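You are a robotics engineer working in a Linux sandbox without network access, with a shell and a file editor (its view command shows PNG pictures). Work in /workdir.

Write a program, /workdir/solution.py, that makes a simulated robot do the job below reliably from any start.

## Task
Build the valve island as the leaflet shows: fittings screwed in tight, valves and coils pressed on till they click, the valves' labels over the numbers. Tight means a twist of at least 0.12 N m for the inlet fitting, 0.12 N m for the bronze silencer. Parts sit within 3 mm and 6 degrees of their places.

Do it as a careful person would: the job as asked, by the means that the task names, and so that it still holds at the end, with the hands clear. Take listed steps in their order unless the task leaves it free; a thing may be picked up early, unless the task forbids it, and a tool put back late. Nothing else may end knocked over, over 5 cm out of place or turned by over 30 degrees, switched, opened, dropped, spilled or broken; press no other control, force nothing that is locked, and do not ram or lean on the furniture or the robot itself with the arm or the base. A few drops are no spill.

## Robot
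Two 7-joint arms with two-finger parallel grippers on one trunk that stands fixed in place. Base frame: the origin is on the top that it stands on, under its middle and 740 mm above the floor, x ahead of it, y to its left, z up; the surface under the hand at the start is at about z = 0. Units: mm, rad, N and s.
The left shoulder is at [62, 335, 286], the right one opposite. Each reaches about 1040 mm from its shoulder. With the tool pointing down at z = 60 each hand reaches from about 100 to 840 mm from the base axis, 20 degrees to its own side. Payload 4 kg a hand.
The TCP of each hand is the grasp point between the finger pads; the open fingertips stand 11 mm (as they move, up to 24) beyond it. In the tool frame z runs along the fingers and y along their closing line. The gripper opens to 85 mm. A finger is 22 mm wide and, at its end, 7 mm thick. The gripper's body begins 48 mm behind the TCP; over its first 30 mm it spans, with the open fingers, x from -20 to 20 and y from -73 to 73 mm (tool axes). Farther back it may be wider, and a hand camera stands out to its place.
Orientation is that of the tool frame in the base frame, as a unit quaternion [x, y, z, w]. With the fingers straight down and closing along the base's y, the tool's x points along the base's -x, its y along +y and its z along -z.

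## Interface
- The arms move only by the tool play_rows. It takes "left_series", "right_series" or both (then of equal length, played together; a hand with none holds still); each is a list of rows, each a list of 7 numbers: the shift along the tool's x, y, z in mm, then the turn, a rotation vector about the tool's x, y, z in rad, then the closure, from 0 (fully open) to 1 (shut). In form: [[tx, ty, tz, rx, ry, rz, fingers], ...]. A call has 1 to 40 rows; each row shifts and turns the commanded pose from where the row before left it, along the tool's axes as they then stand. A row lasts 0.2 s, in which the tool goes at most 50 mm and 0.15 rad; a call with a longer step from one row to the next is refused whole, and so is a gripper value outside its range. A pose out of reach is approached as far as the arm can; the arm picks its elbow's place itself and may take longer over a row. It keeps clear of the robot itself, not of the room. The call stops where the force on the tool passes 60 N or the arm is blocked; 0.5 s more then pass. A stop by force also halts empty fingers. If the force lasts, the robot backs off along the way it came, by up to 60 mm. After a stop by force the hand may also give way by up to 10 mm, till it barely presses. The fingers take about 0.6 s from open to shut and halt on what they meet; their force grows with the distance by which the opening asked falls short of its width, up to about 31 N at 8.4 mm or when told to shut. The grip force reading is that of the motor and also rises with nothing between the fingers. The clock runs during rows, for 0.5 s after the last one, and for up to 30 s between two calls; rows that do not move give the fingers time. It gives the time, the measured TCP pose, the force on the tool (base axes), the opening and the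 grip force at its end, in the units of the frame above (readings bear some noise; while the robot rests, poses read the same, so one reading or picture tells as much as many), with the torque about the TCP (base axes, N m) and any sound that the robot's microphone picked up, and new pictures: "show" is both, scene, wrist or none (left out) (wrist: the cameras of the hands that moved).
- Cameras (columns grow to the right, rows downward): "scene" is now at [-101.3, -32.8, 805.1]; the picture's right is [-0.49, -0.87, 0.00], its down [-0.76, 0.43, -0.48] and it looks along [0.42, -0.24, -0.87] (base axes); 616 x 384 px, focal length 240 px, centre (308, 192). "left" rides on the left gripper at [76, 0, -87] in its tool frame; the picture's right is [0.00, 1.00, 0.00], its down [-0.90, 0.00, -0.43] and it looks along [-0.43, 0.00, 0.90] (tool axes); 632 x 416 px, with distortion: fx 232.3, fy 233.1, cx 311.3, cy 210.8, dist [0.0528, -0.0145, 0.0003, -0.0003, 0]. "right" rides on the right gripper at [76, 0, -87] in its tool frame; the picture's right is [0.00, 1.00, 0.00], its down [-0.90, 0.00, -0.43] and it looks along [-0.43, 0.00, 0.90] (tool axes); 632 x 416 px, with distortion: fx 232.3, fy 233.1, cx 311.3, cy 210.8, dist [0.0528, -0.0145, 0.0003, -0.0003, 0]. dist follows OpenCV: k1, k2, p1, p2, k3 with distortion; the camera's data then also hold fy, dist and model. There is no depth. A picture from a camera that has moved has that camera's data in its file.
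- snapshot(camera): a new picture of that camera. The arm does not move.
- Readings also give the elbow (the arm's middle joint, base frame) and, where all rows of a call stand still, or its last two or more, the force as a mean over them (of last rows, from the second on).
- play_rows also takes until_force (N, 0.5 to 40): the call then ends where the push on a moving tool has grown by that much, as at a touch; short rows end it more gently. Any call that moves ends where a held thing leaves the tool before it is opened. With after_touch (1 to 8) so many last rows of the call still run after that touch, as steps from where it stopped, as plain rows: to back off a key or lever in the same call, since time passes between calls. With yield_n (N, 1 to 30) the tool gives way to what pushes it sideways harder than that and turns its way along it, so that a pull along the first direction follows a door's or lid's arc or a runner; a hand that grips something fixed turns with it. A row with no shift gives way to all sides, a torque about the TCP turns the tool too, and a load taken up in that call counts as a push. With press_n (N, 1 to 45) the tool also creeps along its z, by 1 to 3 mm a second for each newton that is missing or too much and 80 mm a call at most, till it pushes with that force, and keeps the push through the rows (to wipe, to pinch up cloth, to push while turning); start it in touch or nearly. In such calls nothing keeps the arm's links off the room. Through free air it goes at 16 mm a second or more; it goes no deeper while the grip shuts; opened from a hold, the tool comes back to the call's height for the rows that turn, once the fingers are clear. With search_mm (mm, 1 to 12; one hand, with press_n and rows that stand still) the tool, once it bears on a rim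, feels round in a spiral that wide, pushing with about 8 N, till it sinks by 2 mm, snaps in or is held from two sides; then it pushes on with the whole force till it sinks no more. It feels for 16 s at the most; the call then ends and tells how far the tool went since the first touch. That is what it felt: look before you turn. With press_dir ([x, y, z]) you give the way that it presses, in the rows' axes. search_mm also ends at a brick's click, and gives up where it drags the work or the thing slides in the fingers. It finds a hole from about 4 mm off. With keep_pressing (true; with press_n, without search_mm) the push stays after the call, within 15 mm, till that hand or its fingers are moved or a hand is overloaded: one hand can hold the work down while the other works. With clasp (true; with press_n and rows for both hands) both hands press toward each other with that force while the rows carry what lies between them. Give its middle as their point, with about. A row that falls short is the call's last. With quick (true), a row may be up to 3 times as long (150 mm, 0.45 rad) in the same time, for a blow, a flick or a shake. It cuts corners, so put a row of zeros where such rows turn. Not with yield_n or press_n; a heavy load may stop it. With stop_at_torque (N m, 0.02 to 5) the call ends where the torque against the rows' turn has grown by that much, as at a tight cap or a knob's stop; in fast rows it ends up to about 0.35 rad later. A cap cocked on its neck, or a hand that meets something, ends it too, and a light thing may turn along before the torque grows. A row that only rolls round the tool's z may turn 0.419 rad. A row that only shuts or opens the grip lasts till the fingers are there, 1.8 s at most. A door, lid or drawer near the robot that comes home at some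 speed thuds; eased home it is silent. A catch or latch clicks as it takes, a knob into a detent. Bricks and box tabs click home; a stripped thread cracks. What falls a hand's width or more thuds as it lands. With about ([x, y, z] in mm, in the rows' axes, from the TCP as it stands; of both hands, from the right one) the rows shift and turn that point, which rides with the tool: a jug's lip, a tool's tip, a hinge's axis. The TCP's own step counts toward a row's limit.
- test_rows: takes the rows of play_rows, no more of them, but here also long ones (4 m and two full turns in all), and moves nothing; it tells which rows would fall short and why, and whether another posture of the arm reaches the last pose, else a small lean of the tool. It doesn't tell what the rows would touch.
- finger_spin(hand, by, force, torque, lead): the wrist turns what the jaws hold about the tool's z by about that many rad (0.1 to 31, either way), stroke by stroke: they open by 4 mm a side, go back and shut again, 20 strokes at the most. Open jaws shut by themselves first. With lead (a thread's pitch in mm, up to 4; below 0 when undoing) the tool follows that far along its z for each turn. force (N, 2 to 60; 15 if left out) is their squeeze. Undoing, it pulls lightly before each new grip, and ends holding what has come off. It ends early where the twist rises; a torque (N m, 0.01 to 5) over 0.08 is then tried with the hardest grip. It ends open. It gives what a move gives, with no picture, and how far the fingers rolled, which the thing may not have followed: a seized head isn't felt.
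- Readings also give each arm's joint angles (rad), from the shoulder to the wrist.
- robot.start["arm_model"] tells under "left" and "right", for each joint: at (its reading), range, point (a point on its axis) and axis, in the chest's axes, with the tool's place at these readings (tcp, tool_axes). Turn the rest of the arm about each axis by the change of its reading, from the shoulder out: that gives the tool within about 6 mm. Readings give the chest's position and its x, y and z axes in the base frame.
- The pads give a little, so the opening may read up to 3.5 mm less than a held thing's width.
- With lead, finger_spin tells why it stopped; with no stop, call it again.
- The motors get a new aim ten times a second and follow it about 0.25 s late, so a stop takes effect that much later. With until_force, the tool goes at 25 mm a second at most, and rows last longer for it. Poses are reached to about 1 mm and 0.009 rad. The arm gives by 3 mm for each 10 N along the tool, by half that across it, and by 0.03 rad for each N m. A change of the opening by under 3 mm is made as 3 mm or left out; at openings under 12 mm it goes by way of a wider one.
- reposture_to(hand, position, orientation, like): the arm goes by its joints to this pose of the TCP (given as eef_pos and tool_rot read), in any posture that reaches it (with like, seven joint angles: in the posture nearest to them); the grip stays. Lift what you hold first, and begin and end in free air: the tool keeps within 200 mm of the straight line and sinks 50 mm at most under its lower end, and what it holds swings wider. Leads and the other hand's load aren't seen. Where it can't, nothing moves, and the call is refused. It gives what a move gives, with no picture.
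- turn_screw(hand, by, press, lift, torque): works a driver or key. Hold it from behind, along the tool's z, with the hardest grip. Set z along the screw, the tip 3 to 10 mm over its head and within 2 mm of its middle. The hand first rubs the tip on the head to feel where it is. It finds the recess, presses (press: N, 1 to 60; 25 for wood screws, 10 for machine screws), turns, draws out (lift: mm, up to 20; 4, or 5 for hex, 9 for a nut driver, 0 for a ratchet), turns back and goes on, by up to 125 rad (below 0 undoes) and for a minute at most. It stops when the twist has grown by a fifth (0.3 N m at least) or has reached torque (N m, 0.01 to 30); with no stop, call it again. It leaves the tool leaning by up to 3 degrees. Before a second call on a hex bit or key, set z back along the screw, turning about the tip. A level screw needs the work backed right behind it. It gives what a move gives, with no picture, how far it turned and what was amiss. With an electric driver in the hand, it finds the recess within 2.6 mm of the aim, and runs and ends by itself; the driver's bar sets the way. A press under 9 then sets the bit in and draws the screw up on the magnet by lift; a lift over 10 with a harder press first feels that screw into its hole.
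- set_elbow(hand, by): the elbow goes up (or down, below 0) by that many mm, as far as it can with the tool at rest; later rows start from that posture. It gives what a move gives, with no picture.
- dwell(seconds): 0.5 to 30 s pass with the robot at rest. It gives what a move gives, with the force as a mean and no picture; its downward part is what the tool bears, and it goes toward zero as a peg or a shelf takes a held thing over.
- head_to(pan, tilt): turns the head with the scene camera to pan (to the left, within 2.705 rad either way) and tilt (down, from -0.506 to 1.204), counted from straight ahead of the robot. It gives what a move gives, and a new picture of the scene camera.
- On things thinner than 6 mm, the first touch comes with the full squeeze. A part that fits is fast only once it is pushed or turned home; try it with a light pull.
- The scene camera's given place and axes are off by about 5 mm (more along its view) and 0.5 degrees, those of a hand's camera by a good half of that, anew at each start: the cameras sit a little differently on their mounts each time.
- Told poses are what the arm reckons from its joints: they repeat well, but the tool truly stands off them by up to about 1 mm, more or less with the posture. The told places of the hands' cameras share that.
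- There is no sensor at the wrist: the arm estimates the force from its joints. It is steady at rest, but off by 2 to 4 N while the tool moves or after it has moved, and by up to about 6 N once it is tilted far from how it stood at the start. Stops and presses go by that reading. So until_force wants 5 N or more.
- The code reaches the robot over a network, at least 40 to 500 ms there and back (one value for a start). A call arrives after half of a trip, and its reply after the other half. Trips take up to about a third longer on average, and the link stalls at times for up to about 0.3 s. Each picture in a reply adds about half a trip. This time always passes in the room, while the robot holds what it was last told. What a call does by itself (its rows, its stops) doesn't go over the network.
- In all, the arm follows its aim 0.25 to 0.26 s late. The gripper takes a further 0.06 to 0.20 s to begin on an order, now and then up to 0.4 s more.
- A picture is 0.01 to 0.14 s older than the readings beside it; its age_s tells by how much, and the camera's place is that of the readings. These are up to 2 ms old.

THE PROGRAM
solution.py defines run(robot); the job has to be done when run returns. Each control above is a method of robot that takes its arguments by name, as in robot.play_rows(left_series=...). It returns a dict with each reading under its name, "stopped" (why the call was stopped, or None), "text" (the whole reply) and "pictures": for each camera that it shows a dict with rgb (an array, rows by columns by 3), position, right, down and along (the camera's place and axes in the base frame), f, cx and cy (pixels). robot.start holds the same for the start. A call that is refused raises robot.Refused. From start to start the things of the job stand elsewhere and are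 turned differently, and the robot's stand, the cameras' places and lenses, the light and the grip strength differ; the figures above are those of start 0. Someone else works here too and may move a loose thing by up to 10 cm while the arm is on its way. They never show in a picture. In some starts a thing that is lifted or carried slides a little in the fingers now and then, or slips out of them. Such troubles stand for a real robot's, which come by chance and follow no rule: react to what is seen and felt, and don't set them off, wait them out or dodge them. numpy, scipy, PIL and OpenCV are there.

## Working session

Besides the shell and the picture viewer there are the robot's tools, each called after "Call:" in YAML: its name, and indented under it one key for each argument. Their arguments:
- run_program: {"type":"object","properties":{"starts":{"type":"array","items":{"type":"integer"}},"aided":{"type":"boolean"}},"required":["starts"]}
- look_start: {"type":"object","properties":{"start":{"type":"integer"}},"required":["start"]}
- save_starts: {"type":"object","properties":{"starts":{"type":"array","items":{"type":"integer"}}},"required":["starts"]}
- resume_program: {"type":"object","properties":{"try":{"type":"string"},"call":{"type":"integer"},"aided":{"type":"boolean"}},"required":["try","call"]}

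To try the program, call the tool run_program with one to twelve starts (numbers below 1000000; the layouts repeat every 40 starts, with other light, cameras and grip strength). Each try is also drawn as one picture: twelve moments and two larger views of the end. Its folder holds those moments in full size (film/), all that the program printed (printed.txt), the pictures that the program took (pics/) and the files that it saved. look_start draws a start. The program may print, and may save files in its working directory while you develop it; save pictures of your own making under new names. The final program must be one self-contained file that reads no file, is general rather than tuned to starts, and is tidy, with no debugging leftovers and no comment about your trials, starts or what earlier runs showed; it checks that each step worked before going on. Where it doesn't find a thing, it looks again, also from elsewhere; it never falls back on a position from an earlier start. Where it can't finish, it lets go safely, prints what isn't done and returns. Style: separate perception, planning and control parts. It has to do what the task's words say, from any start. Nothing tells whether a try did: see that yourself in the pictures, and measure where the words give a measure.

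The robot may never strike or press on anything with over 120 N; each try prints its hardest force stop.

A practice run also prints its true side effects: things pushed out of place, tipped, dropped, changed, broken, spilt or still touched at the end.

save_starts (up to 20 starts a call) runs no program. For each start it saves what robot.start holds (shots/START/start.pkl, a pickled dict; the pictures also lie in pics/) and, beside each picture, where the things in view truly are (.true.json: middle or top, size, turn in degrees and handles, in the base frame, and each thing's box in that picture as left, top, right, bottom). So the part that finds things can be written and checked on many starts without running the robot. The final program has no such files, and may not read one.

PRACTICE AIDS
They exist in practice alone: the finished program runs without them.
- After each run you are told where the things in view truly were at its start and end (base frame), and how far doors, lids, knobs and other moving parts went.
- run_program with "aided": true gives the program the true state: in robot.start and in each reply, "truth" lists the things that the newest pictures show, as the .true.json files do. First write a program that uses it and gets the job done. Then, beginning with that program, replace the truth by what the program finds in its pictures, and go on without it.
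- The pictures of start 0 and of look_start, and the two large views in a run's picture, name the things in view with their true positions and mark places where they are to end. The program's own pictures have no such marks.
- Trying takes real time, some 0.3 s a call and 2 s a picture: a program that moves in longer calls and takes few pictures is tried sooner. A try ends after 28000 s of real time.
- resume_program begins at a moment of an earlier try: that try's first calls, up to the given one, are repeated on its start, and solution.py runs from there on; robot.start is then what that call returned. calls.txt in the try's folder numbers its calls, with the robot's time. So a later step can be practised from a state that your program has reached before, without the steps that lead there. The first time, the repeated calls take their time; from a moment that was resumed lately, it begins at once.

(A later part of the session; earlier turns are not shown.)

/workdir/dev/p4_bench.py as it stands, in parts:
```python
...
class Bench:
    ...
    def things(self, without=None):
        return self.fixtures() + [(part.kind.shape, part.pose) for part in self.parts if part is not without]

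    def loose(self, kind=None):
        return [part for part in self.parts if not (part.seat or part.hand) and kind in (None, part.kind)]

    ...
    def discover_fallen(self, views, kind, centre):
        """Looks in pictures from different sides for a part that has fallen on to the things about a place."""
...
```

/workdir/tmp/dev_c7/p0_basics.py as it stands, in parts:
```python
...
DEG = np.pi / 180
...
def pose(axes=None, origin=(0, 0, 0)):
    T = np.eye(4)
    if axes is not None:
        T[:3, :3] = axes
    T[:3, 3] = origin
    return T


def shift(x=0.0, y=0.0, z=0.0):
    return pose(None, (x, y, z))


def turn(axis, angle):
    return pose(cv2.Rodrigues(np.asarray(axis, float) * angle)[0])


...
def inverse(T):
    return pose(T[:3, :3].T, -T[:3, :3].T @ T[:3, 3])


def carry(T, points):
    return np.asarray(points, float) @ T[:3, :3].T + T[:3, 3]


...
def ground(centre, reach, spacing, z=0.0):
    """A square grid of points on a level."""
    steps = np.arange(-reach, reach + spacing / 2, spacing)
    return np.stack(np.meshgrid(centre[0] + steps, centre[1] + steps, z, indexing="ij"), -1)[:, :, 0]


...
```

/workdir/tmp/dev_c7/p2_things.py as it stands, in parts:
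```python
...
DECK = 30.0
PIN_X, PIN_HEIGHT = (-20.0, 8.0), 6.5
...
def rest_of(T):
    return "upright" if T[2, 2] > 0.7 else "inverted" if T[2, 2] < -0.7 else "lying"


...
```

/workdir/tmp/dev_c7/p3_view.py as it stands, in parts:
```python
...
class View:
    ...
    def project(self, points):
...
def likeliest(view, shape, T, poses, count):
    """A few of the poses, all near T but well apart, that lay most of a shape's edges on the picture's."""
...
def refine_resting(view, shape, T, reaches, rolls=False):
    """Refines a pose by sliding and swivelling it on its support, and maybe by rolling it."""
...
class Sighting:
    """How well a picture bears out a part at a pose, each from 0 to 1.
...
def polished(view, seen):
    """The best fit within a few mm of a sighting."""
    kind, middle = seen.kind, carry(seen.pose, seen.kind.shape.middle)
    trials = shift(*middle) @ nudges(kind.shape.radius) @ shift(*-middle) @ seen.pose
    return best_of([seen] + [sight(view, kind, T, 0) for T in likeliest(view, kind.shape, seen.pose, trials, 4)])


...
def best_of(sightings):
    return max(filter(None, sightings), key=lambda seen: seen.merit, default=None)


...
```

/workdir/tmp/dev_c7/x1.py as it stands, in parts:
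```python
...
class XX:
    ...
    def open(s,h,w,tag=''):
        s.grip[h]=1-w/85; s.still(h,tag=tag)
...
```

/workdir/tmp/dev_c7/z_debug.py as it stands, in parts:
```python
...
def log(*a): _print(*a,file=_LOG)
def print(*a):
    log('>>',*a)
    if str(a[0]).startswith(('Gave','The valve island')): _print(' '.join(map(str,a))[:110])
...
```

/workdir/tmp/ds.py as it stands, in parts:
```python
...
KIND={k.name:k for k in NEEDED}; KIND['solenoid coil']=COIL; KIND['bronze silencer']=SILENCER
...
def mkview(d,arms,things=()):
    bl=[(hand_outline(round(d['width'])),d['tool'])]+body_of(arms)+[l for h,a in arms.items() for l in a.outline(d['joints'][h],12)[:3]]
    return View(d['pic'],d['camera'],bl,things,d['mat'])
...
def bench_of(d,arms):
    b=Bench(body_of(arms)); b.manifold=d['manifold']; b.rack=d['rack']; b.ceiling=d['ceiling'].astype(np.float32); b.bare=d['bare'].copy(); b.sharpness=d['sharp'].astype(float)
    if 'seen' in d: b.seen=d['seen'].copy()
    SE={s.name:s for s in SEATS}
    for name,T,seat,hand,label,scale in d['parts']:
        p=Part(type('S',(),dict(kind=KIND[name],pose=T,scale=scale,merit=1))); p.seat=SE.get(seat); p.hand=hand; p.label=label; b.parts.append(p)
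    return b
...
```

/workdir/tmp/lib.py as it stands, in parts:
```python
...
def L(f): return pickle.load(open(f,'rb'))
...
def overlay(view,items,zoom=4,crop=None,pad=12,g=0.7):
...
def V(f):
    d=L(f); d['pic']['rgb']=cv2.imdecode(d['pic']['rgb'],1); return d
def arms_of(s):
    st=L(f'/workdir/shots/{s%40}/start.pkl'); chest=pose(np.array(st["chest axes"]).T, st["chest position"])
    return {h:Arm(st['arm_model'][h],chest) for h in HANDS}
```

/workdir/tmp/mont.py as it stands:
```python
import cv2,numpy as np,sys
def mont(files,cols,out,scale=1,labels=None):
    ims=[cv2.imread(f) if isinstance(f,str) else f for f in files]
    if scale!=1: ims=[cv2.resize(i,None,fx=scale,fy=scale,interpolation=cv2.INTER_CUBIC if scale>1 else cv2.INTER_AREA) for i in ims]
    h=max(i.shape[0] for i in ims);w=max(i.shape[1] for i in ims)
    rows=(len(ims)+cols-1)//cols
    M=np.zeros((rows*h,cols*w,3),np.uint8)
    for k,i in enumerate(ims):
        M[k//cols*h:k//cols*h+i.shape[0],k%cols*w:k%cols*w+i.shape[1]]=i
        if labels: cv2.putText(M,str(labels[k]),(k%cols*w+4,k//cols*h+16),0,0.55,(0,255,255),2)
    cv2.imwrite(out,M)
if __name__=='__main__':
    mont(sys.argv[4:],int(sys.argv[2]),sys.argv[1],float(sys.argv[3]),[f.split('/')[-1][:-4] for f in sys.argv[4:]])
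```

```bash
cd /workdir && p(){ echo "=== $1"; sed -n "$2p" runs/027_start$1/log.txt | grep -v -E "play|repo" | cut -c1-200; }; p 6002 486,608; p 6002 805,857; p 6503 528,619; p 6503 728,760; p 6506 260,297; p 6506 362,435
```

```text
=== 6002
>> Setback: the silencer has left the fingers
    forget silencer [ 225.6 -151.7  107.8]
  397 view l [ 185.4 -217.9  216.5] cpu 179
    found [] doubted [('coil', [260.0, -252.0])]
SEARCH silencer
  401 view l [ 271.8 -156.3  298.5] cpu 181
    found [('silencer', 'i', [221.0, -151.0], 0.34)] doubted []
SEARCH silencer
TAKE coil [171.4 -88.6   0. ] z[0.0, 0.0, 1.0] x14 left tool [171.4 -88.6  31.2] z[0.0, 0.0, -1.0] x-120 w 22 16 -> upright [ 385. -135.    0.] label inf cpu 182
  404 view l [ 131.3 -154.8  182.8] cpu 182
    found [] doubted [('coil', [260.0, -252.0])]
  410 view l [ 383.  -211.9  182.4] cpu 184
    in hand [-0.1  0.  -0.4] tip -0 paint 0.93 edge 0.73 share 1.00
    place off [0. 0. 0.]
PUT coil [ 385. -135.    0.] z[0.0, 0.0, 1.0] x30 tool [ 385.  -134.7   30.8] z[0.0, -0.0, -1.0] x-90 None
  416 view l [ 383.  -212.6  181.1] cpu 185
TAKE coil [ 201.3 -253.3    0. ] z[0.0, 0.0, 1.0] x2 left tool [ 201.3 -253.3   31.2] z[0.0, 0.0, -1.0] x-90 w 22 16 -> upright [  15. -135.    0.] label inf cpu 187
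  421 view l [ 199.6 -330.7  183.3] cpu 187
    found [] doubted [('coil', [260.0, -252.0])]
  428 view l [  13.5 -212.9  182.2] cpu 188
    in hand [-0.2 -0.  -0.6] tip -0 paint 0.86 edge 0.74 share 1.00
    place off [0. 0. 0.]
PUT coil [  15. -135.    0.] z[0.0, 0.0, 1.0] x0 tool [  15.  -135.2   30.7] z[-0.0, -0.0, -1.0] x-90 None
  434 view l [  14.1 -213.   180.7] cpu 189
TAKE coil [ 259.6 -252.2    0. ] z[0.0, 0.0, 1.0] x-3 left tool [ 259.6 -252.2   31.2] z[0.0, 0.0, -1.0] x-30 w 22 16 -> upright [  85. -145.    0.] label inf cpu 190
  439 view l [ 326.5 -292.9  182.3] cpu 190
    found [] doubted [('coil', [260.0, -252.0])]
    forget coil [ 259.6 -252.2   11. ]
>> Setback: the coil is not where it was
  441 view l [ 326.3 -292.6  233.3] cpu 191
SEARCH coil
TAKE coil [125.  -85.3   0. ] z[0.0, 0.0, 1.0] x-34 left tool [125.  -85.3  31.2] z[0.0, 0.0, -1.0] x0 w 22 16 -> upright [ 265. -275.    0.] label inf cpu 192
  444 view l [202.7 -86.8 183. ] cpu 192
  450 view l [ 306.  -208.7  182.6] cpu 194
    in hand [-0.1 -0.  -0.2] tip -0 paint 0.93 edge 0.65 share 1.00
    place off [0. 0. 0.]
PUT coil [ 265. -275.    0.] z[0.0, 0.0, 1.0] x60 tool [ 265.1 -274.9   31.3] z[0.0, 0.0, -1.0] x60 None
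  456 view l [ 305.9 -208.6  181.4] cpu 195
TAKE coil [ 265.4 -275.5    0. ] z[0.0, 0.0, 1.0] x42 left tool [ 265.4 -275.5   31.2] z[0.0, 0.0, -1.0] x60 w 22 16 -> upright [  95. -155.    0.] label inf cpu 198
  460 view l [ 305.8 -208.8  183.6] cpu 198
  466 view l [ 163.8 -116.9  183.7] cpu 199
    in hand [-0.   0.  -0.1] tip -0 paint 0.93 edge 0.60 share 1.00
    found [] doubted [('silencer', [226.0, -158.0])]
    place off [0. 0. 0.]
PUT coil [  95. -155.    0.] z[0.0, 0.0, 1.0] x-30 tool [  95.2 -154.9   31.8] z[0.0, 0.0, -1.0] x30 None
  472 view l [ 163.8 -117.7  181.6] cpu 201
TAKE coil [191.1 -37.2   0. ] z[0.0, 0.0, 1.0] x-19 left tool [191.1 -37.2  31.2] z[0.0, 0.0, -1.0] x30 w 22 16 -> upright [ 165. -255.    0.] label inf cpu 203
  476 view l [260.2   0.7 183.2] cpu 203
  482 view l [ 243.3 -256.8  182.5] cpu 204
    in hand [-0.1  0.  -0.5] tip -0 paint 0.91 edge 0.70 share 1.00
    found [('silencer', 'u', [218.0, -131.0], 0.39)] doubted []
    place off [0. 0. 0.]
PUT coil [ 165. -255.    0.] z[0.0, 0.0, 1.0] x-30 tool [ 165.1 -255.    30.7] z[0.0, -0.0, -1.0] x-0 None
  488 view l [ 243.5 -256.   180.1] cpu 206
>> Gave up silencer 2 too many setbacks with the silencer 2
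=== 6002
FORCED DROP white valve at station 2 [-1.6  8.2 13.5]
>> Setback: the white valve has left the fingers
    forget white valve [264.7  33.9 125. ]
  655 view l [368.1  32.1 211. ] cpu 268
SEARCH white valve
  661 view l [598.4 289.3 252.8] cpu 270
  663 view l [287.5  65.4 298.2] cpu 272
    forget coil [ 385.4 -135.3   11. ]
    found [('yellow valve', 'l', [370.0, -128.0], 0.43), ('coil', 'u', [364.0, -16.0], 0.43)] doubted [('yellow valve', [437.0, -83.0])]
  665 view l [454.4 -97.4 309.2] cpu 276
    found [] doubted [('coil', [528.0, -331.0]), ('coil', [435.0, 20.0])]
  667 view l [ 448.  -185.2  298.4] cpu 279
    found [('coil', 'u', [364.0, -146.0], 0.39), ('coil', 'u', [163.0, -257.0], 0.32)] doubted [('coil', [528.0, -331.0])]
  670 view l [ 465.7 -308.2  298.4] cpu 282
    found [] doubted [('coil', [528.0, -331.0])]
  672 view l [365.5 -57.5 298.6] cpu 285
    found [] doubted [('coil', [435.0, 20.0])]
  674 view l [165.3 -37.8 299.2] cpu 287
  676 view l [ 295.6 -170.9  256.8] cpu 289
    found [] doubted [('coil', [435.0, 20.0])]
  678 view l [379.4 -52.8 222.8] cpu 293
    found [('coil', 'u', [161.0, -260.0], 0.28)] doubted []
    FALLEN white valve [ 265.8 -116.7   45. ] []
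  680 view l [319.4  82.9 256.9] cpu 323
  682 view l [329.5 -60.  223.5] cpu 325
    FALLEN white valve [265.6  53.3  45. ] []
  684 view l [ 416.4 -314.1  224. ] cpu 348
    found [] doubted [('coil', [528.0, -331.0])]
  686 view l [ 258.7 -318.6  142.9] cpu 349
    found [] doubted [('coil', [528.0, -331.0])]
    FALLEN white valve [ 430.1 -319.9    4. ] []
>> Gave up white valve at station 2 not found
=== 6503
FORCED DROP yellow valve at station 4 [-17.6 -21.7  16.6]
>> Setback: the yellow valve has left the fingers
    forget yellow valve [248.1 -21.3 128.1]
  444 view l [352.6 -25.3 216.9] cpu 169
SEARCH yellow valve
  448 view l [438.8 -19.4 301.2] cpu 171
  450 view l [398.5 -68.8 301.4] cpu 172
  452 view l [298.  -69.4 301.8] cpu 173
  454 view l [440.  -38.  301.1] cpu 175
  457 view l [389.9 413.1 301.5] cpu 176
  459 view l [ 261.7 -127.1  259.6] cpu 176
  461 view l [134.4 -60.3 225.9] cpu 178
    FALLEN yellow valve [265.7 -65.2  45. ] []
SEARCH yellow valve
TAKE coil [324.5 -66.4   0. ] z[0.0, 0.0, 1.0] x-20 left tool [324.5 -66.4  31.2] z[0.0, 0.0, -1.0] x180 w 22 7 -> upright [ 185. -235.    0.] label inf cpu 190
  464 view l [246.6 -62.  185.8] cpu 190
  470 view l [ 119.7 -193.   186.3] cpu 191
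    in hand [-0.2 -0.  -0.6] tip 0 paint 0.94 edge 0.77 share 1.00
    place off [0. 0. 0.]
PUT coil [ 185. -235.    0.] z[0.0, 0.0, 1.0] x-30 tool [ 185.  -235.    31.1] z[0.0, -0.0, -1.0] x150 None
  476 view l [ 119.4 -193.1  184.8] cpu 192
TAKE inlet fitting [359.9 -96.8  11.5] z[0.42, 0.91, 0.0] x155 left tool [374.4 -65.6  27.4] z[-0.3, -0.64, -0.71] x-115 w 23 16 -> upright [ 430.2 -214.     4. ] label inf cpu 194
  481 view l [393.3 -14.  191.9] cpu 194
  488 view l [ 311.5 -277.9  112.4] cpu 195
    in hand [-0.  -0.2 -0.1] tip 0 paint 0.64 edge 0.54 share 1.00
    place off [1.3 0.2 0. ]
PUT inlet fitting [ 431.5 -213.8    4. ] z[0.0, 0.0, 1.0] x-150 tool [ 417.8 -221.6   37.9] z[0.61, 0.35, -0.71] x-150 None
  496 view l [ 273.7 -303.2   91.8] cpu 197
  501 view l [223.8  -3.9 211.6] cpu 198
>> Setback: no yellow valve can be brought to its seat
  502 view l [223.8  -3.9 211.6] cpu 199
  505 view l [223.9  -3.9 211.6] cpu 201
>> Setback: no yellow valve can be brought to its seat
  506 view l [223.9  -3.9 211.6] cpu 202
  509 view l [223.9  -3.9 211.6] cpu 203
>> Setback: no yellow valve can be brought to its seat
  510 view l [223.9  -3.9 211.6] cpu 205
  513 view l [223.8  -3.9 211.6] cpu 206
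>> Setback: no yellow valve can be brought to its seat
  514 view l [223.8  -3.9 211.6] cpu 207
  517 view l [223.9  -3.9 211.6] cpu 208
>> Setback: no yellow valve can be brought to its seat
  518 view l [223.9  -3.9 211.6] cpu 209
>> Gave up yellow valve at station 4 too many setbacks with the yellow valve at station 4
=== 6503
FORCED DROP orange valve at station 6 [-8.8  0.6  4.1]
>> Setback: the orange valve has left the fingers
    forget orange valve [256.9 -74.7 114.7]
  622 view l [179.  -69.9 227.6] cpu 569
SEARCH orange valve
  626 view l [251.6 -40.2 301.5] cpu 571
  628 view l [232.   20.3 301.7] cpu 572
  630 view l [124.9 -99.7 301. ] cpu 572
  632 view l [214.6 -30.  259.8] cpu 573
  634 view l [ 195.8 -176.6  225.3] cpu 574
    FALLEN orange valve [265.7 -65.2  45. ] []
  636 view l [230.7  53.9 260. ] cpu 583
  638 view l [376.3  35.2 225.6] cpu 584
    FALLEN orange valve [265.5 104.8  45. ] []
  641 view l [ 456.9 -324.7  218.7] cpu 585
  643 view l [ 298.9 -264.1  185.2] cpu 586
    FALLEN orange valve [ 430.2 -269.     4. ] []
>> Gave up orange valve at station 6 not found
=== 6506
FORCED DROP white valve at station 2 [  7.7 -11.6   8.9]
>> Setback: the white valve has left the fingers
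    forget white valve [271.9 165.4 119.9]
  225 view l [374.5 164.6 206.8] cpu 99
SEARCH white valve
  230 view l [ 502.8 -211.1  200. ] cpu 100
  233 view l [366.1 203.2 298.8] cpu 102
  235 view l [315.  212.7 299.3] cpu 103
  237 view l [435.1  62.4 298.4] cpu 104
  239 view l [354.8 252.9 299.5] cpu 106
  241 view l [263.9 -25.3 257.2] cpu 107
  243 view l [395.2  34.1 223.9] cpu 110
    FALLEN white valve [265.3  35.   45. ] []
  245 view l [393.5 203.9 224.7] cpu 128
  247 view l [263.2  75.3 223.6] cpu 129
    FALLEN white valve [264.7 205.   45. ] []
  249 view l [ 459.4 -221.   216.3] cpu 137
  251 view l [ 317.5 -232.1  182.2] cpu 139
    FALLEN white valve [ 430.1 -168.     4. ] []
>> Gave up white valve at station 2 not found
=== 6506
FORCED DROP blue valve at station 3 [ -9.4 -19.9   0.8]
>> Setback: the blue valve has left the fingers
    forget blue valve [254.9 119.1 111.9]
  311 view l [357.6 118.5 198.7] cpu 226
SEARCH blue valve
  315 view l [447.7 124.3 299.1] cpu 228
    found [('blue valve', 'u', [214.0, 116.0], 0.29)] doubted []
SEARCH blue valve
TAKE blue valve [214.2 116.5   0. ] z[0.0, 0.0, 1.0] x173 left tool [187.2 109.4  54.3] z[0.05, 0.42, -0.91] x-97 w 9 16 -> upright [305. 395.   0.] label 0.0 cpu 232
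  318 view l [169.  -23.2 159.3] cpu 232
    forget blue valve [214.2 116.5  23. ]
>> Setback: the blue valve is not where it was
  319 view l [169.  -23.2 159.3] cpu 234
SEARCH blue valve
  323 view l [355.1  52.9 298.9] cpu 239
  325 view l [334.9 202.7 299.9] cpu 241
  327 view l [145.2  23.3 299.2] cpu 243
    found [('white valve', 'u', [324.0, 80.0], 0.43)] doubted []
  329 view l [316.9   3.5 257.2] cpu 245
  331 view l [331.3 146.4 223.6] cpu 246
    FALLEN blue valve [265.3  35.   45. ] []
  333 view l [295.7 257.4 257.3] cpu 258
  335 view l [376. 139. 223.] cpu 260
    found [('blue valve', 'u', [211.0, 119.0], 0.21)] doubted []
SEARCH blue valve
TAKE blue valve [210.9 118.9   0. ] z[0.0, 0.0, 1.0] x-178 left tool [185.3 107.4  54.3] z[-0.02, 0.42, -0.91] x-88 w 9 16 -> upright [305. 395.   0.] label 0.0 cpu 262
  338 view l [189.7 -26.1 160.2] cpu 262
    forget blue valve [210.9 118.9  23. ]
>> Setback: the blue valve is not where it was
  339 view l [189.8 -26.1 160.2] cpu 266
SEARCH blue valve
  343 view l [355.1  53.5 299.2] cpu 268
  345 view l [325.5 203.4 299.9] cpu 269
  347 view l [364.9   2.8 299.4] cpu 271
  349 view l [293.9 -18.2 257.2] cpu 272
  351 view l [152.9 -28.9 224.4] cpu 273
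    FALLEN blue valve [265.3  35.   45. ] []
  353 view l [263.4  75.6 224.1] cpu 290
  355 view l [394.2 203.9 223. ] cpu 292
    FALLEN blue valve [264.7 205.   45. ] []
  359 view l [ 459.9 -221.1  216.2] cpu 305
  361 view l [ 316.8 -231.2  182.1] cpu 306
    FALLEN blue valve [ 430.1 -168.     4. ] []
>> Gave up blue valve at station 3 not found
```

```bash
cd /workdir && export OMP_NUM_THREADS=1 && cat > tmp/d4.py <<'E'
import sys; sys.path.insert(0,'/workdir/tmp')
from ds import *
ims=[]
CASES=[(6002,(680,682),'white valve'),(6503,(632,634),'orange valve'),(6506,(245,247),'white valve'),(6506,(353,355),'blue valve'),(6503,(459,461),'yellow valve'),(6002,(397,401),'silencer')]
for s,ns,name in CASES:
    row=[]
    for n in ns:
        d=V(f'runs/027_start{s}/v{n:04d}.pkl'); arms=arms_of(s); b=bench_of(d,arms); v=mkview(d,arms,b.things())
        t=[t for t in d['truth'] if name in t['name']]; print(s,n,[(t['centre'],t['yaw']) for t in t])
        c=np.array(t[0]['centre'],float) if t and name!='silencer' else np.array([235,-150,40.]); p=v.project(c).astype(int); p=np.clip(p,(105,70),(632-105,416-70))
        row.append(overlay(v,[],zoom=2,crop=(p[0]-105,p[1]-70,p[0]+105,p[1]+70)))
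    ims.append(np.vstack(row))
cv2.imwrite('tmp/a.png',np.vstack([np.hstack(ims[:3]),np.hstack(ims[3:])]))
E
python tmp/d4.py
```

```text
6002 680 [([268.0, -2.0, 40.0], 68.0)]
6002 682 [([268.0, -2.0, 40.0], 68.0)]
6503 632 [([257.0, -75.0, 61.0], -90.0)]
6503 634 [([257.0, -75.0, 61.0], -90.0)]
6506 245 [([302.0, 72.0, 34.0], 87.0)]
6506 247 [([302.0, 72.0, 34.0], 87.0)]
6506 353 [([254.0, 120.0, 54.0], -89.0)]
6506 355 [([254.0, 120.0, 54.0], -89.0)]
6503 459 [([248.0, -21.0, 54.0], -88.0)]
6503 461 [([248.0, -21.0, 54.0], -88.0)]
6002 397 [([290.0, -173.0, 44.0], 37.0), ([226.0, -151.0, 52.0], 139.0)]
6002 401 []
```

View /workdir/tmp/a.png

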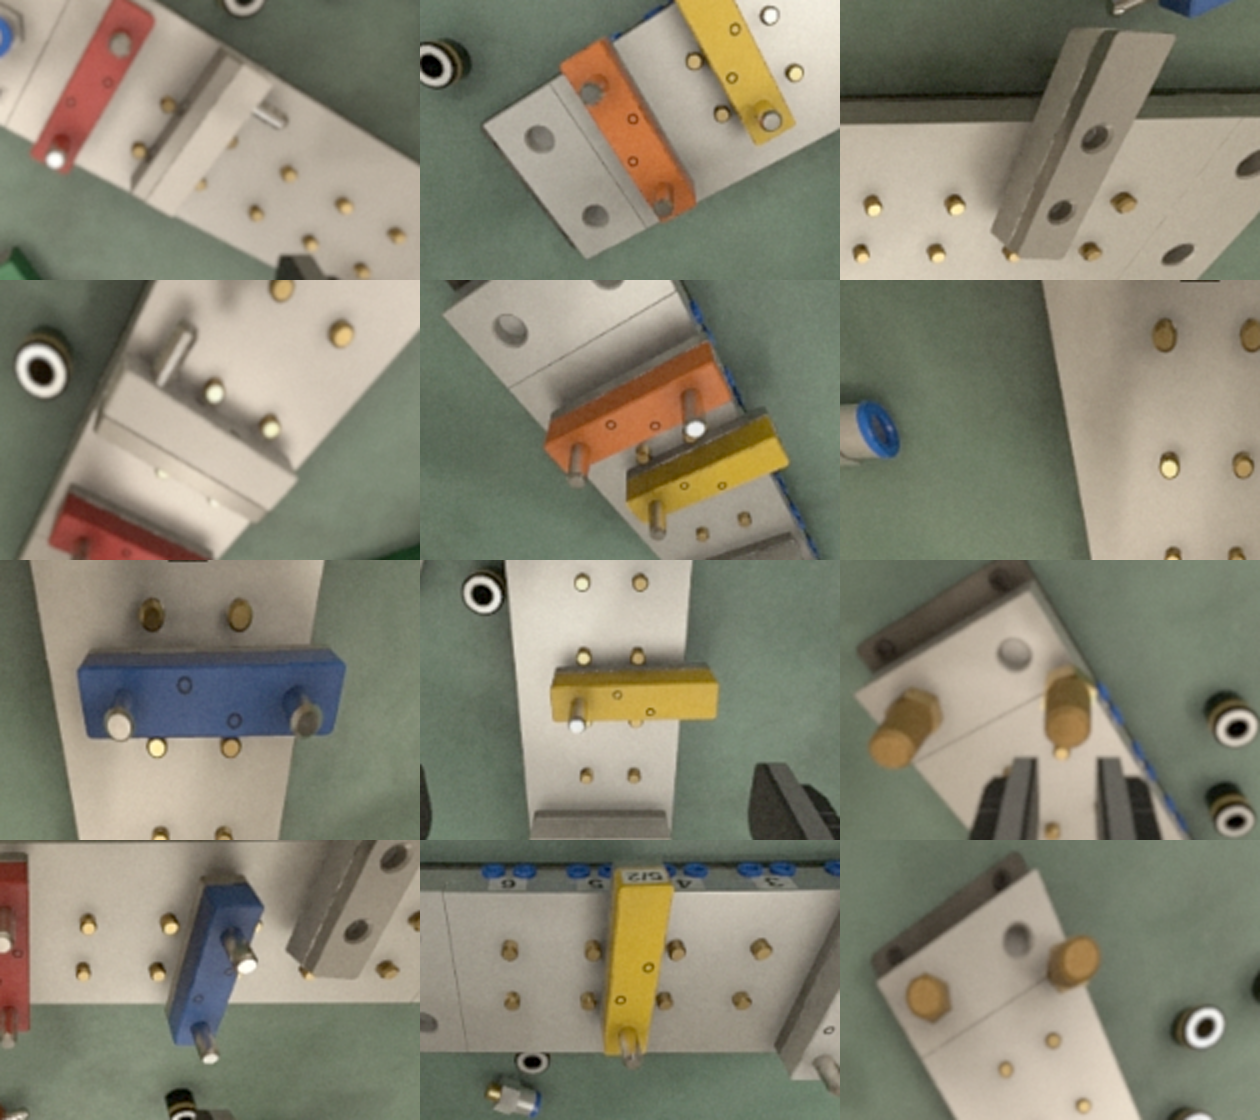

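```bash
cd /workdir && export OMP_NUM_THREADS=1 && cat > tmp/d5.py <<'E'
import sys,re; sys.path.insert(0,'/workdir/tmp')
from lib import *
runs=[r for r in sorted(glob.glob('runs/0*_start*')) if int(r.split('start')[1])<1000 and os.path.exists(r+'/bench.pkl') and int(r[5:8])>=18]
n=0; ev=0; near=0
for r in runs:
    M=L(r+'/bench.pkl')['manifold']; out=[]; name=None; t0=None; n+=1
    for l in open(r+'/log.txt'):
        if l.startswith('TAKE'): name=l[5:].split('[')[0].strip(); 
        m=re.match(r'\s+\d+ (\d+) \w+ \w \[([^\]]*)\]',l)
        if m and 'held thing left' in l:
            p=carry(inverse(M),np.array(m[2].split(),float)); o=abs(p[0])<65 and abs(p[1])<185; ev+=1; near+=o
            out.append('%s%s(%.0f,%.0f,%.0f)'%('*' if o else '',name[:4],*p))
    if out: print(r[5:],' '.join(out))
print(n,ev,near)
E
python tmp/d5.py
```

```text
021_start57 whit(-1,-368,117) blue(149,-70,247) coil(-167,-282,96) *coil(46,-86,151) coil(190,-405,97)
021_start60 blue(81,165,74) blue(113,-77,240) coil(-74,-36,131) coil(-167,-264,96)
021_start62 sile(139,-220,323) red (64,313,160) blue(-1,203,142) yell(39,-380,375) coil(110,-196,95) coil(245,-290,96)
021_start65 whit(49,358,148) yell(153,161,93) gree(142,158,113) coil(-28,-429,98)
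026_start107 sile(156,-375,104) sile(290,-321,123) sile(10,-256,95) gree(94,277,124)
026_start116 *inle(33,118,118) red (-26,223,108) yell(-36,297,119) yell(28,338,93) yell(32,-317,104) yell(12,-360,94)
026_start95 whit(-98,249,90) blue(-140,461,240) blue(-133,476,124) yell(161,-93,302) yell(193,-73,348)
027_start120 red (104,300,103)
027_start48 sile(164,-233,104)
027_start49 *sile(-25,-143,122) whit(-186,-31,94)
027_start50 gree(-150,161,104)
027_start56 *sile(25,-144,129) *sile(27,-150,190)
30 41 5
```

```bash
cd /workdir && export OMP_NUM_THREADS=1 && cat > tmp/d6.py <<'E'
import sys; sys.path.insert(0,'/workdir/tmp')
from ds import *
import lib
ims=[]
CASES=[(6503,(632,634),'orange valve',-85),(6506,(353,355),'blue valve',85),(6506,(349,351),'blue valve',-85),(6503,(459,461),'yellow valve',-85)]
_sa=lib.sight_anyhow
def sa(views,kind,place):
    s=_sa(views,kind,place); print('   seed',place,'->',carry(s.pose,kind.shape.middle),s.pose[:3,2],'paint %.2f edge %.2f share %.2f free %.2f'%(s.paint,s.edge,s.share,s.free)); return s
lib.sight_anyhow=sa
for s,ns,name,y in CASES:
    ds=[V(f'runs/027_start{s}/v{n:04d}.pkl') for n in ns]; arms=arms_of(s); b=bench_of(ds[-1],arms); vs=[mkview(d,arms,b.things()) for d in ds]; kind=KIND[name]
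    t=[t for t in ds[0]['truth'] if name in t['name']][0]; c=np.array(t['centre'],float); print(s,name,c,[p.kind.name for p in b.loose(kind)])
    b.parts=[p for p in b.parts if p.kind is not kind]
    for sign in (1,-1):
        T=turn(Z,(t['yaw']+90*sign)*DEG); T=shift(*(c-carry(T,kind.shape.middle)))@T
        for v in vs: v.things=b.things(); q=Sighting(v,kind,T); print('   true','paint %.2f edge %.2f share %.2f free %.2f'%(q.paint,q.edge,q.share,q.free))
    b.discover_fallen(vs,kind,carry(b.manifold,(0,y,45)))
E
python tmp/d6.py
```

```text
6503 orange valve [257. -75.  61.] []
   true paint 0.91 edge 0.34 share 1.00 free 0.86
   true paint 0.93 edge 0.53 share 1.00 free 0.79
   true paint 0.91 edge 0.34 share 1.00 free 0.86
   true paint 0.93 edge 0.53 share 1.00 free 0.79
   seed [257.53 -74.17  51.1 ] -> [258.62 -77.55  56.5 ] [ 0.13 -0.57  0.81] paint 0.83 edge 0.29 share 1.00 free 0.68
   seed [304.12 -71.97  33.05] -> [298.8  -76.99  31.98] [0.24 0.97 0.02] paint 0.78 edge 0.29 share 1.00 free 0.83
   seed [213.33 -75.19  57.22] -> [218.51 -78.06  63.58] [ 0.2  -0.96  0.2 ] paint 0.50 edge 0.18 share 1.00 free 0.96
6506 blue valve [254. 120.  54.] []
   true paint 0.83 edge 0.33 share 1.00 free 0.94
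   true paint 0.79 edge 0.64 share 1.00 free 0.95
   true paint 0.83 edge 0.33 share 1.00 free 0.94
   true paint 0.80 edge 0.64 share 1.00 free 0.95
   seed [250.32 120.01  45.75] -> [253.57 118.79  52.05] [-0.19 -0.17  0.97] paint 0.79 edge 0.34 share 0.97 free 0.62
   seed [207.03 118.54  19.35] -> [219.   123.87  14.41] [ 0.95  0.22 -0.2 ] paint 0.61 edge 0.21 share 0.56 free 0.90
   seed [297.54 121.73  53.39] -> [287.5  120.11  50.33] [-0.84  0.51 -0.16] paint 0.63 edge 0.29 share 0.83 free 0.48
6506 blue valve [254. 120.  54.] []
   true paint 0.80 edge 0.60 share 1.00 free 0.94
   true paint 0.79 edge 0.56 share 1.00 free 0.89
   true paint 0.81 edge 0.60 share 1.00 free 0.94
   true paint 0.77 edge 0.56 share 1.00 free 0.89
   seed [255.73 128.25  37.38] -> [254.89 126.13  46.64] [-0.68  0.34  0.65] paint 0.81 edge 0.26 share 0.95 free 0.75
   seed [246.16  96.33  79.33] -> [244.46 100.58  80.51] [0.07 0.69 0.72] paint 0.70 edge 0.27 share 1.00 free 0.77
   seed [295.51 151.95  12.59] -> [282.29 147.04  10.74] [-0.97  0.16  0.2 ] paint 0.81 edge 0.26 share 0.56 free 0.55
   seed [210.9  129.7   31.31] -> [217.51 126.96  32.62] [ 0.15 -0.82 -0.55] paint 0.45 edge 0.25 share 0.68 free 0.82
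   seed [293.95 111.72  61.18] -> [286.93 110.04  60.64] [-0.47  0.77  0.42] paint 0.52 edge 0.31 share 1.00 free 0.84
6503 yellow valve [248. -21.  54.] []
   true paint 0.75 edge 0.61 share 1.00 free 0.91
   true paint 0.89 edge 0.46 share 1.00 free 0.93
   true paint 0.73 edge 0.51 share 1.00 free 0.88
   true paint 0.89 edge 0.40 share 1.00 free 0.74
   seed [247.21 -17.86  41.34] -> [242.69 -24.73  45.25] [-0.47 -0.87 -0.17] paint 0.85 edge 0.26 share 0.65 free 0.75
   seed [287.54  -6.13  14.62] -> [279.32  -7.93  15.87] [ 0.17 -0.94 -0.31] paint 0.85 edge 0.36 share 0.53 free 0.75
   seed [227.31 -33.67  87.47] -> [230.55 -31.7   85.  ] [-0.16  0.95  0.26] paint 0.67 edge 0.15 share 1.00 free 0.75
```

```bash
cd /workdir && cat dev/p1*.py; cat tmp/sub.py
```

```text
# ======================================================================================
# Shapes: what the things look like and how much room they take
# ======================================================================================

class Solid:
    """A convex piece between two level rings of corners, each in anticlockwise order."""

    def __init__(self, low, high, paint=None, smooth=False, top_paint=None, lines="all"):
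        """lines tells which of its edges pictures are searched for: all, outline, top or none."""
        self.low, self.high = np.asarray(low, float), np.asarray(high, float)
        self.paint, self.top_paint, self.smooth, self.lines = paint, top_paint, smooth, lines
        self.sides = unit(np.cross(np.roll(self.low, -1, 0) - self.low, self.high - self.low))
        self.normals = np.vstack([self.sides, -Z, Z])
        self.offsets = np.r_[(self.sides * self.low).sum(1), -self.low[0, 2], self.high[0, 2]]

    def edges(self):
        """Each edge's two ends, the normals of its two faces, and whether it is a crease."""
        for k, side in enumerate(self.sides):
            following, crease = (k + 1) % len(self.sides), self.lines != "outline"
            if self.lines != "none":
                yield self.high[k], self.high[following], side, Z, crease
            if self.lines in ("all", "outline"):
                yield self.low[k], self.low[following], side, -Z, crease
                yield self.low[k], self.high[k], side, self.sides[k - 1], crease and not self.smooth

    def skin(self, spacing):
        """Points spread evenly over the faces, each with its normal and its paint."""
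        height = self.high[0, 2] - self.low[0, 2]
        lengths = np.linalg.norm(np.roll(self.low, -1, 0) - self.low, axis=1)
        marks = np.r_[0, np.cumsum(lengths)]
        for way, share in product(marks[-1] * middles(marks[-1], spacing), middles(height, spacing)):
            k = np.searchsorted(marks, way) - 1
            ring = self.low + share * (self.high - self.low)
            step = (ring[(k + 1) % len(ring)] - ring[k]) * (way - marks[k]) / lengths[k]
            yield ring[k] + step, self.sides[k], self.paint
        top_paint = self.paint if self.top_paint is None else self.top_paint
        for ring, normal, paint in ((self.low, -Z, self.paint), (self.high, Z, top_paint)):
            start, size = ring.min(0), np.ptp(ring, axis=0)
            for a, b in product(middles(size[0], spacing), middles(size[1], spacing)):
                point = start + size * (a, b, 0)
                if (self.normals @ point - self.offsets).max() < 1e-6:
                    yield point, normal, paint


def middles(length, spacing):
    """The middles, as shares of a length, of its equal pieces of about that spacing."""
    count = max(1, int(length / spacing + 0.537))
    return (np.arange(count) + 0.5) / count


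def circle(radius, z, at=(0, 0), corners=20):
    angles = np.arange(corners) * 2 * np.pi / corners
    return np.column_stack([at[0] + radius * np.cos(angles), at[1] + radius * np.sin(angles),
                            np.full(corners, z)])


def rectangle(xs, ys, z):
    (left, right), (near, far) = sorted(xs), sorted(ys)
    return [(left, near, z), (right, near, z), (right, far, z), (left, far, z)]


def box(xs, ys, zs, paint=None, **style):
    return Solid(*(rectangle(xs, ys, z) for z in zs), paint, **style)


def centred_box(length, width, zs, paint=None, **style):
    return box((-length / 2, length / 2), (-width / 2, width / 2), zs, paint, **style)


def rod(radii, zs, paint=None, at=(0, 0), **style):
    radii = np.broadcast_to(radii, 2)
    return Solid(circle(radii[0], zs[0], at), circle(radii[1], zs[1], at), paint, True, **style)


def hexagon(flats, zs, paint):
    return Solid(*(circle(flats / np.sqrt(3), z, corners=6) for z in zs), paint)


class Shape:
    """Solids in one frame, with rings drawn on their top faces and spots of other paint."""

    def __init__(self, solids, rings=(), spots=(), spacing=2.5, grain=4.0):
        self.solids = solids
        self.normals = np.vstack([solid.normals for solid in solids])
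        self.offsets = np.concatenate([solid.offsets for solid in solids])
        self.starts = np.cumsum([0] + [len(solid.offsets) for solid in solids[:-1]])
        self.corners = np.vstack([ring for solid in solids for ring in (solid.low, solid.high)])
        self.middle = (self.corners.min(0) + self.corners.max(0)) / 2
        self.radius = np.linalg.norm(self.corners - self.middle, axis=1).max()
        edges = [edge for solid in solids for edge in solid.edges()]
        edges += [(a, b, Z, Z, True) for ring in rings for a, b in zip(ring, np.roll(ring, -1, 0))]
        marks = [(a + share * (b - a), unit(b - a), first, second, crease)
                 for a, b, first, second, crease in edges
                 for share in middles(np.linalg.norm(b - a), spacing)]
        if marks:
            self.edge, self.tangent, self.first, self.second, self.crease = map(np.array, zip(*marks))
        marks = [(*mark, k) for k, solid in enumerate(solids) if solid.paint for mark in solid.skin(grain) if mark[2]]
        if marks:
            outer = self.depth(np.array([mark[0] + 0.3 * mark[1] for mark in marks])) > 0
            marks = [mark for mark, keep in zip(marks, outer) if keep] + [(*spot, len(solids)) for spot in spots]
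            self.skin, self.facing, self.paint, self.piece = map(np.array, zip(*marks))

    def depth(self, points):
        """About how far each point is outside the shape; below zero inside it."""
        heights = points @ self.normals.T - self.offsets
        return np.maximum.reduceat(heights, self.starts, axis=-1).min(-1)

    def hides(self, points, eye, margin=-0.15):
        """Whether the shape, grown by the margin, is in the way from the eye to each point."""
        room = self.offsets + margin - self.normals @ eye
        rate = (points - eye) @ self.normals.T
        share = room / np.where(np.abs(rate) < 1e-9, 1e-9, rate)
        enter = np.maximum.reduceat(np.where(rate < -1e-9, share, 0), self.starts, axis=1)
        leave = np.minimum.reduceat(np.where(rate < -1e-9, 1, share), self.starts, axis=1)
        return (enter < np.minimum(leave, 1)).any(1)

    def edges_seen(self, eye):
        """The indices of the edge points that show from this eye."""
        sight = eye - self.edge
        first, second = (sight * self.first).sum(1) > 0, (sight * self.second).sum(1) > 0
        index = np.flatnonzero((first ^ second) | (self.crease & first))
        return index[~self.hides(self.edge[index], eye)]

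    def outline_seen(self, eye, gap):
        """Points that show from this eye just outside the shape's outline."""
        sight = unit(eye - self.edge)
        first, second = (sight * self.first).sum(1), (sight * self.second).sum(1)
        outward = unit(np.abs(second)[:, None] * self.first + np.abs(first)[:, None] * self.second)
        beyond = (self.edge + gap * outward - 60 * sight)[first * second < 0]
        return beyond[~self.hides(beyond, eye, gap / 2)]

    def skin_seen(self, eye):
        """The indices of the surface points that show from this eye, and their weights.

        A point counts by how squarely it shows, and for more on a small piece.
        """
        square = (unit(eye - self.skin) * self.facing).sum(1)
        index = np.flatnonzero(square > 0.15)
        index = index[~self.hides(self.skin[index], eye)]
        areas = np.bincount(self.piece[index], square[index])
        return index, square[index] / np.sqrt(areas[self.piece[index]] + 3)


def sub(p,a,b):
    import glob
    p=glob.glob('/workdir/dev/%s*.py'%p)[0]
    s=open(p).read(); assert s.count(a)==1,(p,s.count(a),a); open(p,'w').write(s.replace(a,b))
```

```bash
cd /workdir && export OMP_NUM_THREADS=1 && cat > tmp/d7.py <<'E'
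import sys; sys.path.insert(0,'/workdir/tmp')
from ds import *
def sight_jointly(views, kind, T):
    return min((Sighting(view, kind, T) for view in views), key=lambda seen: seen.merit)
def sight_resting(views, kind, place, reach):
    shape, fits = kind.shape, []
    slides = np.array([shift(*step) for step in ground((0, 0), reach, 1.5).reshape(-1, 3)])
    for level, resting in product((DECK, DECK + PIN_HEIGHT), kind.guises):
        is_round = kind.family != "valve" and rest_of(resting) != "lying"
        for yaw in [0] if is_round else np.arange(0, 360, 7.5) * DEG:
            T = turn(Z, yaw) @ resting
            T = shift(*(place - carry(T, shape.middle))[:2], level) @ T
            T = likeliest(views[0], shape, T, slides @ T, 1)[0]
            fits.append(sight_jointly(views, kind, refine_resting(views[0], shape, T, (3, 2))))
    best = sorted(fits, key=lambda seen: -seen.merit)[:5]
    return best_of(sight_jointly(views, kind, polished(views[0], seen).pose) for seen in best)
CASES=[(6002,(680,682),'white valve',None),(6503,(632,634),'orange valve',None),(6506,(353,355),'blue valve',None),(6506,(349,351),'blue valve',None),(6503,(459,461),'yellow valve',None),(6002,(397,401),'silencer',(226,-151,52)),
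 (6002,(676,678),'white valve',(266,-100,40)),(6503,(636,638),'white valve',(266,20,40)),(6506,(245,247),'white valve',(266,177,40))]
for s,ns,name,c in CASES:
    ds=[V(f'runs/027_start{s}/v{n:04d}.pkl') for n in ns]; arms=arms_of(s); b=bench_of(ds[-1],arms); kind=KIND[name]
    b.parts=[p for p in b.parts if p.kind is not kind or p.seat]; vs=[mkview(d,arms,b.things()) for d in ds]
    if c is None: c=[t for t in ds[0]['truth'] if name in t['name']][0]['centre']
    c=np.array(c,float); t0=time.time()
    q=sight_resting(vs,kind,c+(4,-5,0),24 if 'white' in name else 12)
    print(s,name,c,'->',carry(q.pose,kind.shape.middle),q.pose[:3,2],'paint %.2f edge %.2f share %.2f free %.2f merit %.2f'%(q.paint,q.edge,q.share,q.free,q.merit),'%.1fs'%(time.time()-t0))
E
python tmp/d7.py
```

```text
6002 white valve [268.  -2.  40.] -> [268.38  -2.96  40.  ] [-0.04 -1.    0.  ] paint 0.99 edge 0.39 share 1.00 free 0.77 merit 0.33 30.5s
6503 orange valve [257. -75.  61.] -> [256.23 -74.14  59.5 ] [0. 0. 1.] paint 0.94 edge 0.60 share 1.00 free 0.70 merit 0.45 15.9s
6506 blue valve [254. 120.  54.] -> [253.51 120.77  53.  ] [0. 0. 1.] paint 0.81 edge 0.39 share 1.00 free 0.96 merit 0.25 9.6s
6506 blue valve [254. 120.  54.] -> [253.91 120.89  53.  ] [0. 0. 1.] paint 0.77 edge 0.49 share 1.00 free 0.85 merit 0.27 8.6s
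6503 yellow valve [248. -21.  54.] -> [247.85 -20.59  53.  ] [0. 0. 1.] paint 0.76 edge 0.68 share 1.00 free 0.93 merit 0.38 12.7s
6002 silencer [ 226. -151.   52.] -> [ 226.15 -151.33   51.75] [0. 0. 1.] paint 0.77 edge 0.49 share 1.00 free 0.83 merit 0.26 3.8s
6002 white valve [ 266. -100.   40.] -> [ 293.61 -123.94   40.  ] [-1.  0.  0.] paint 0.93 edge 0.23 share 1.00 free 0.75 merit 0.17 20.1s
6503 white valve [266.  20.  40.] -> [274.97  30.11  40.  ] [-0.94 -0.35  0.  ] paint 0.98 edge 0.13 share 1.00 free 0.75 merit 0.11 20.8s
6506 white valve [266. 177.  40.] -> [277.46 203.42  40.  ] [0.03 1.   0.  ] paint 0.67 edge 0.23 share 0.84 free 0.78 merit 0.09 18.1s
```

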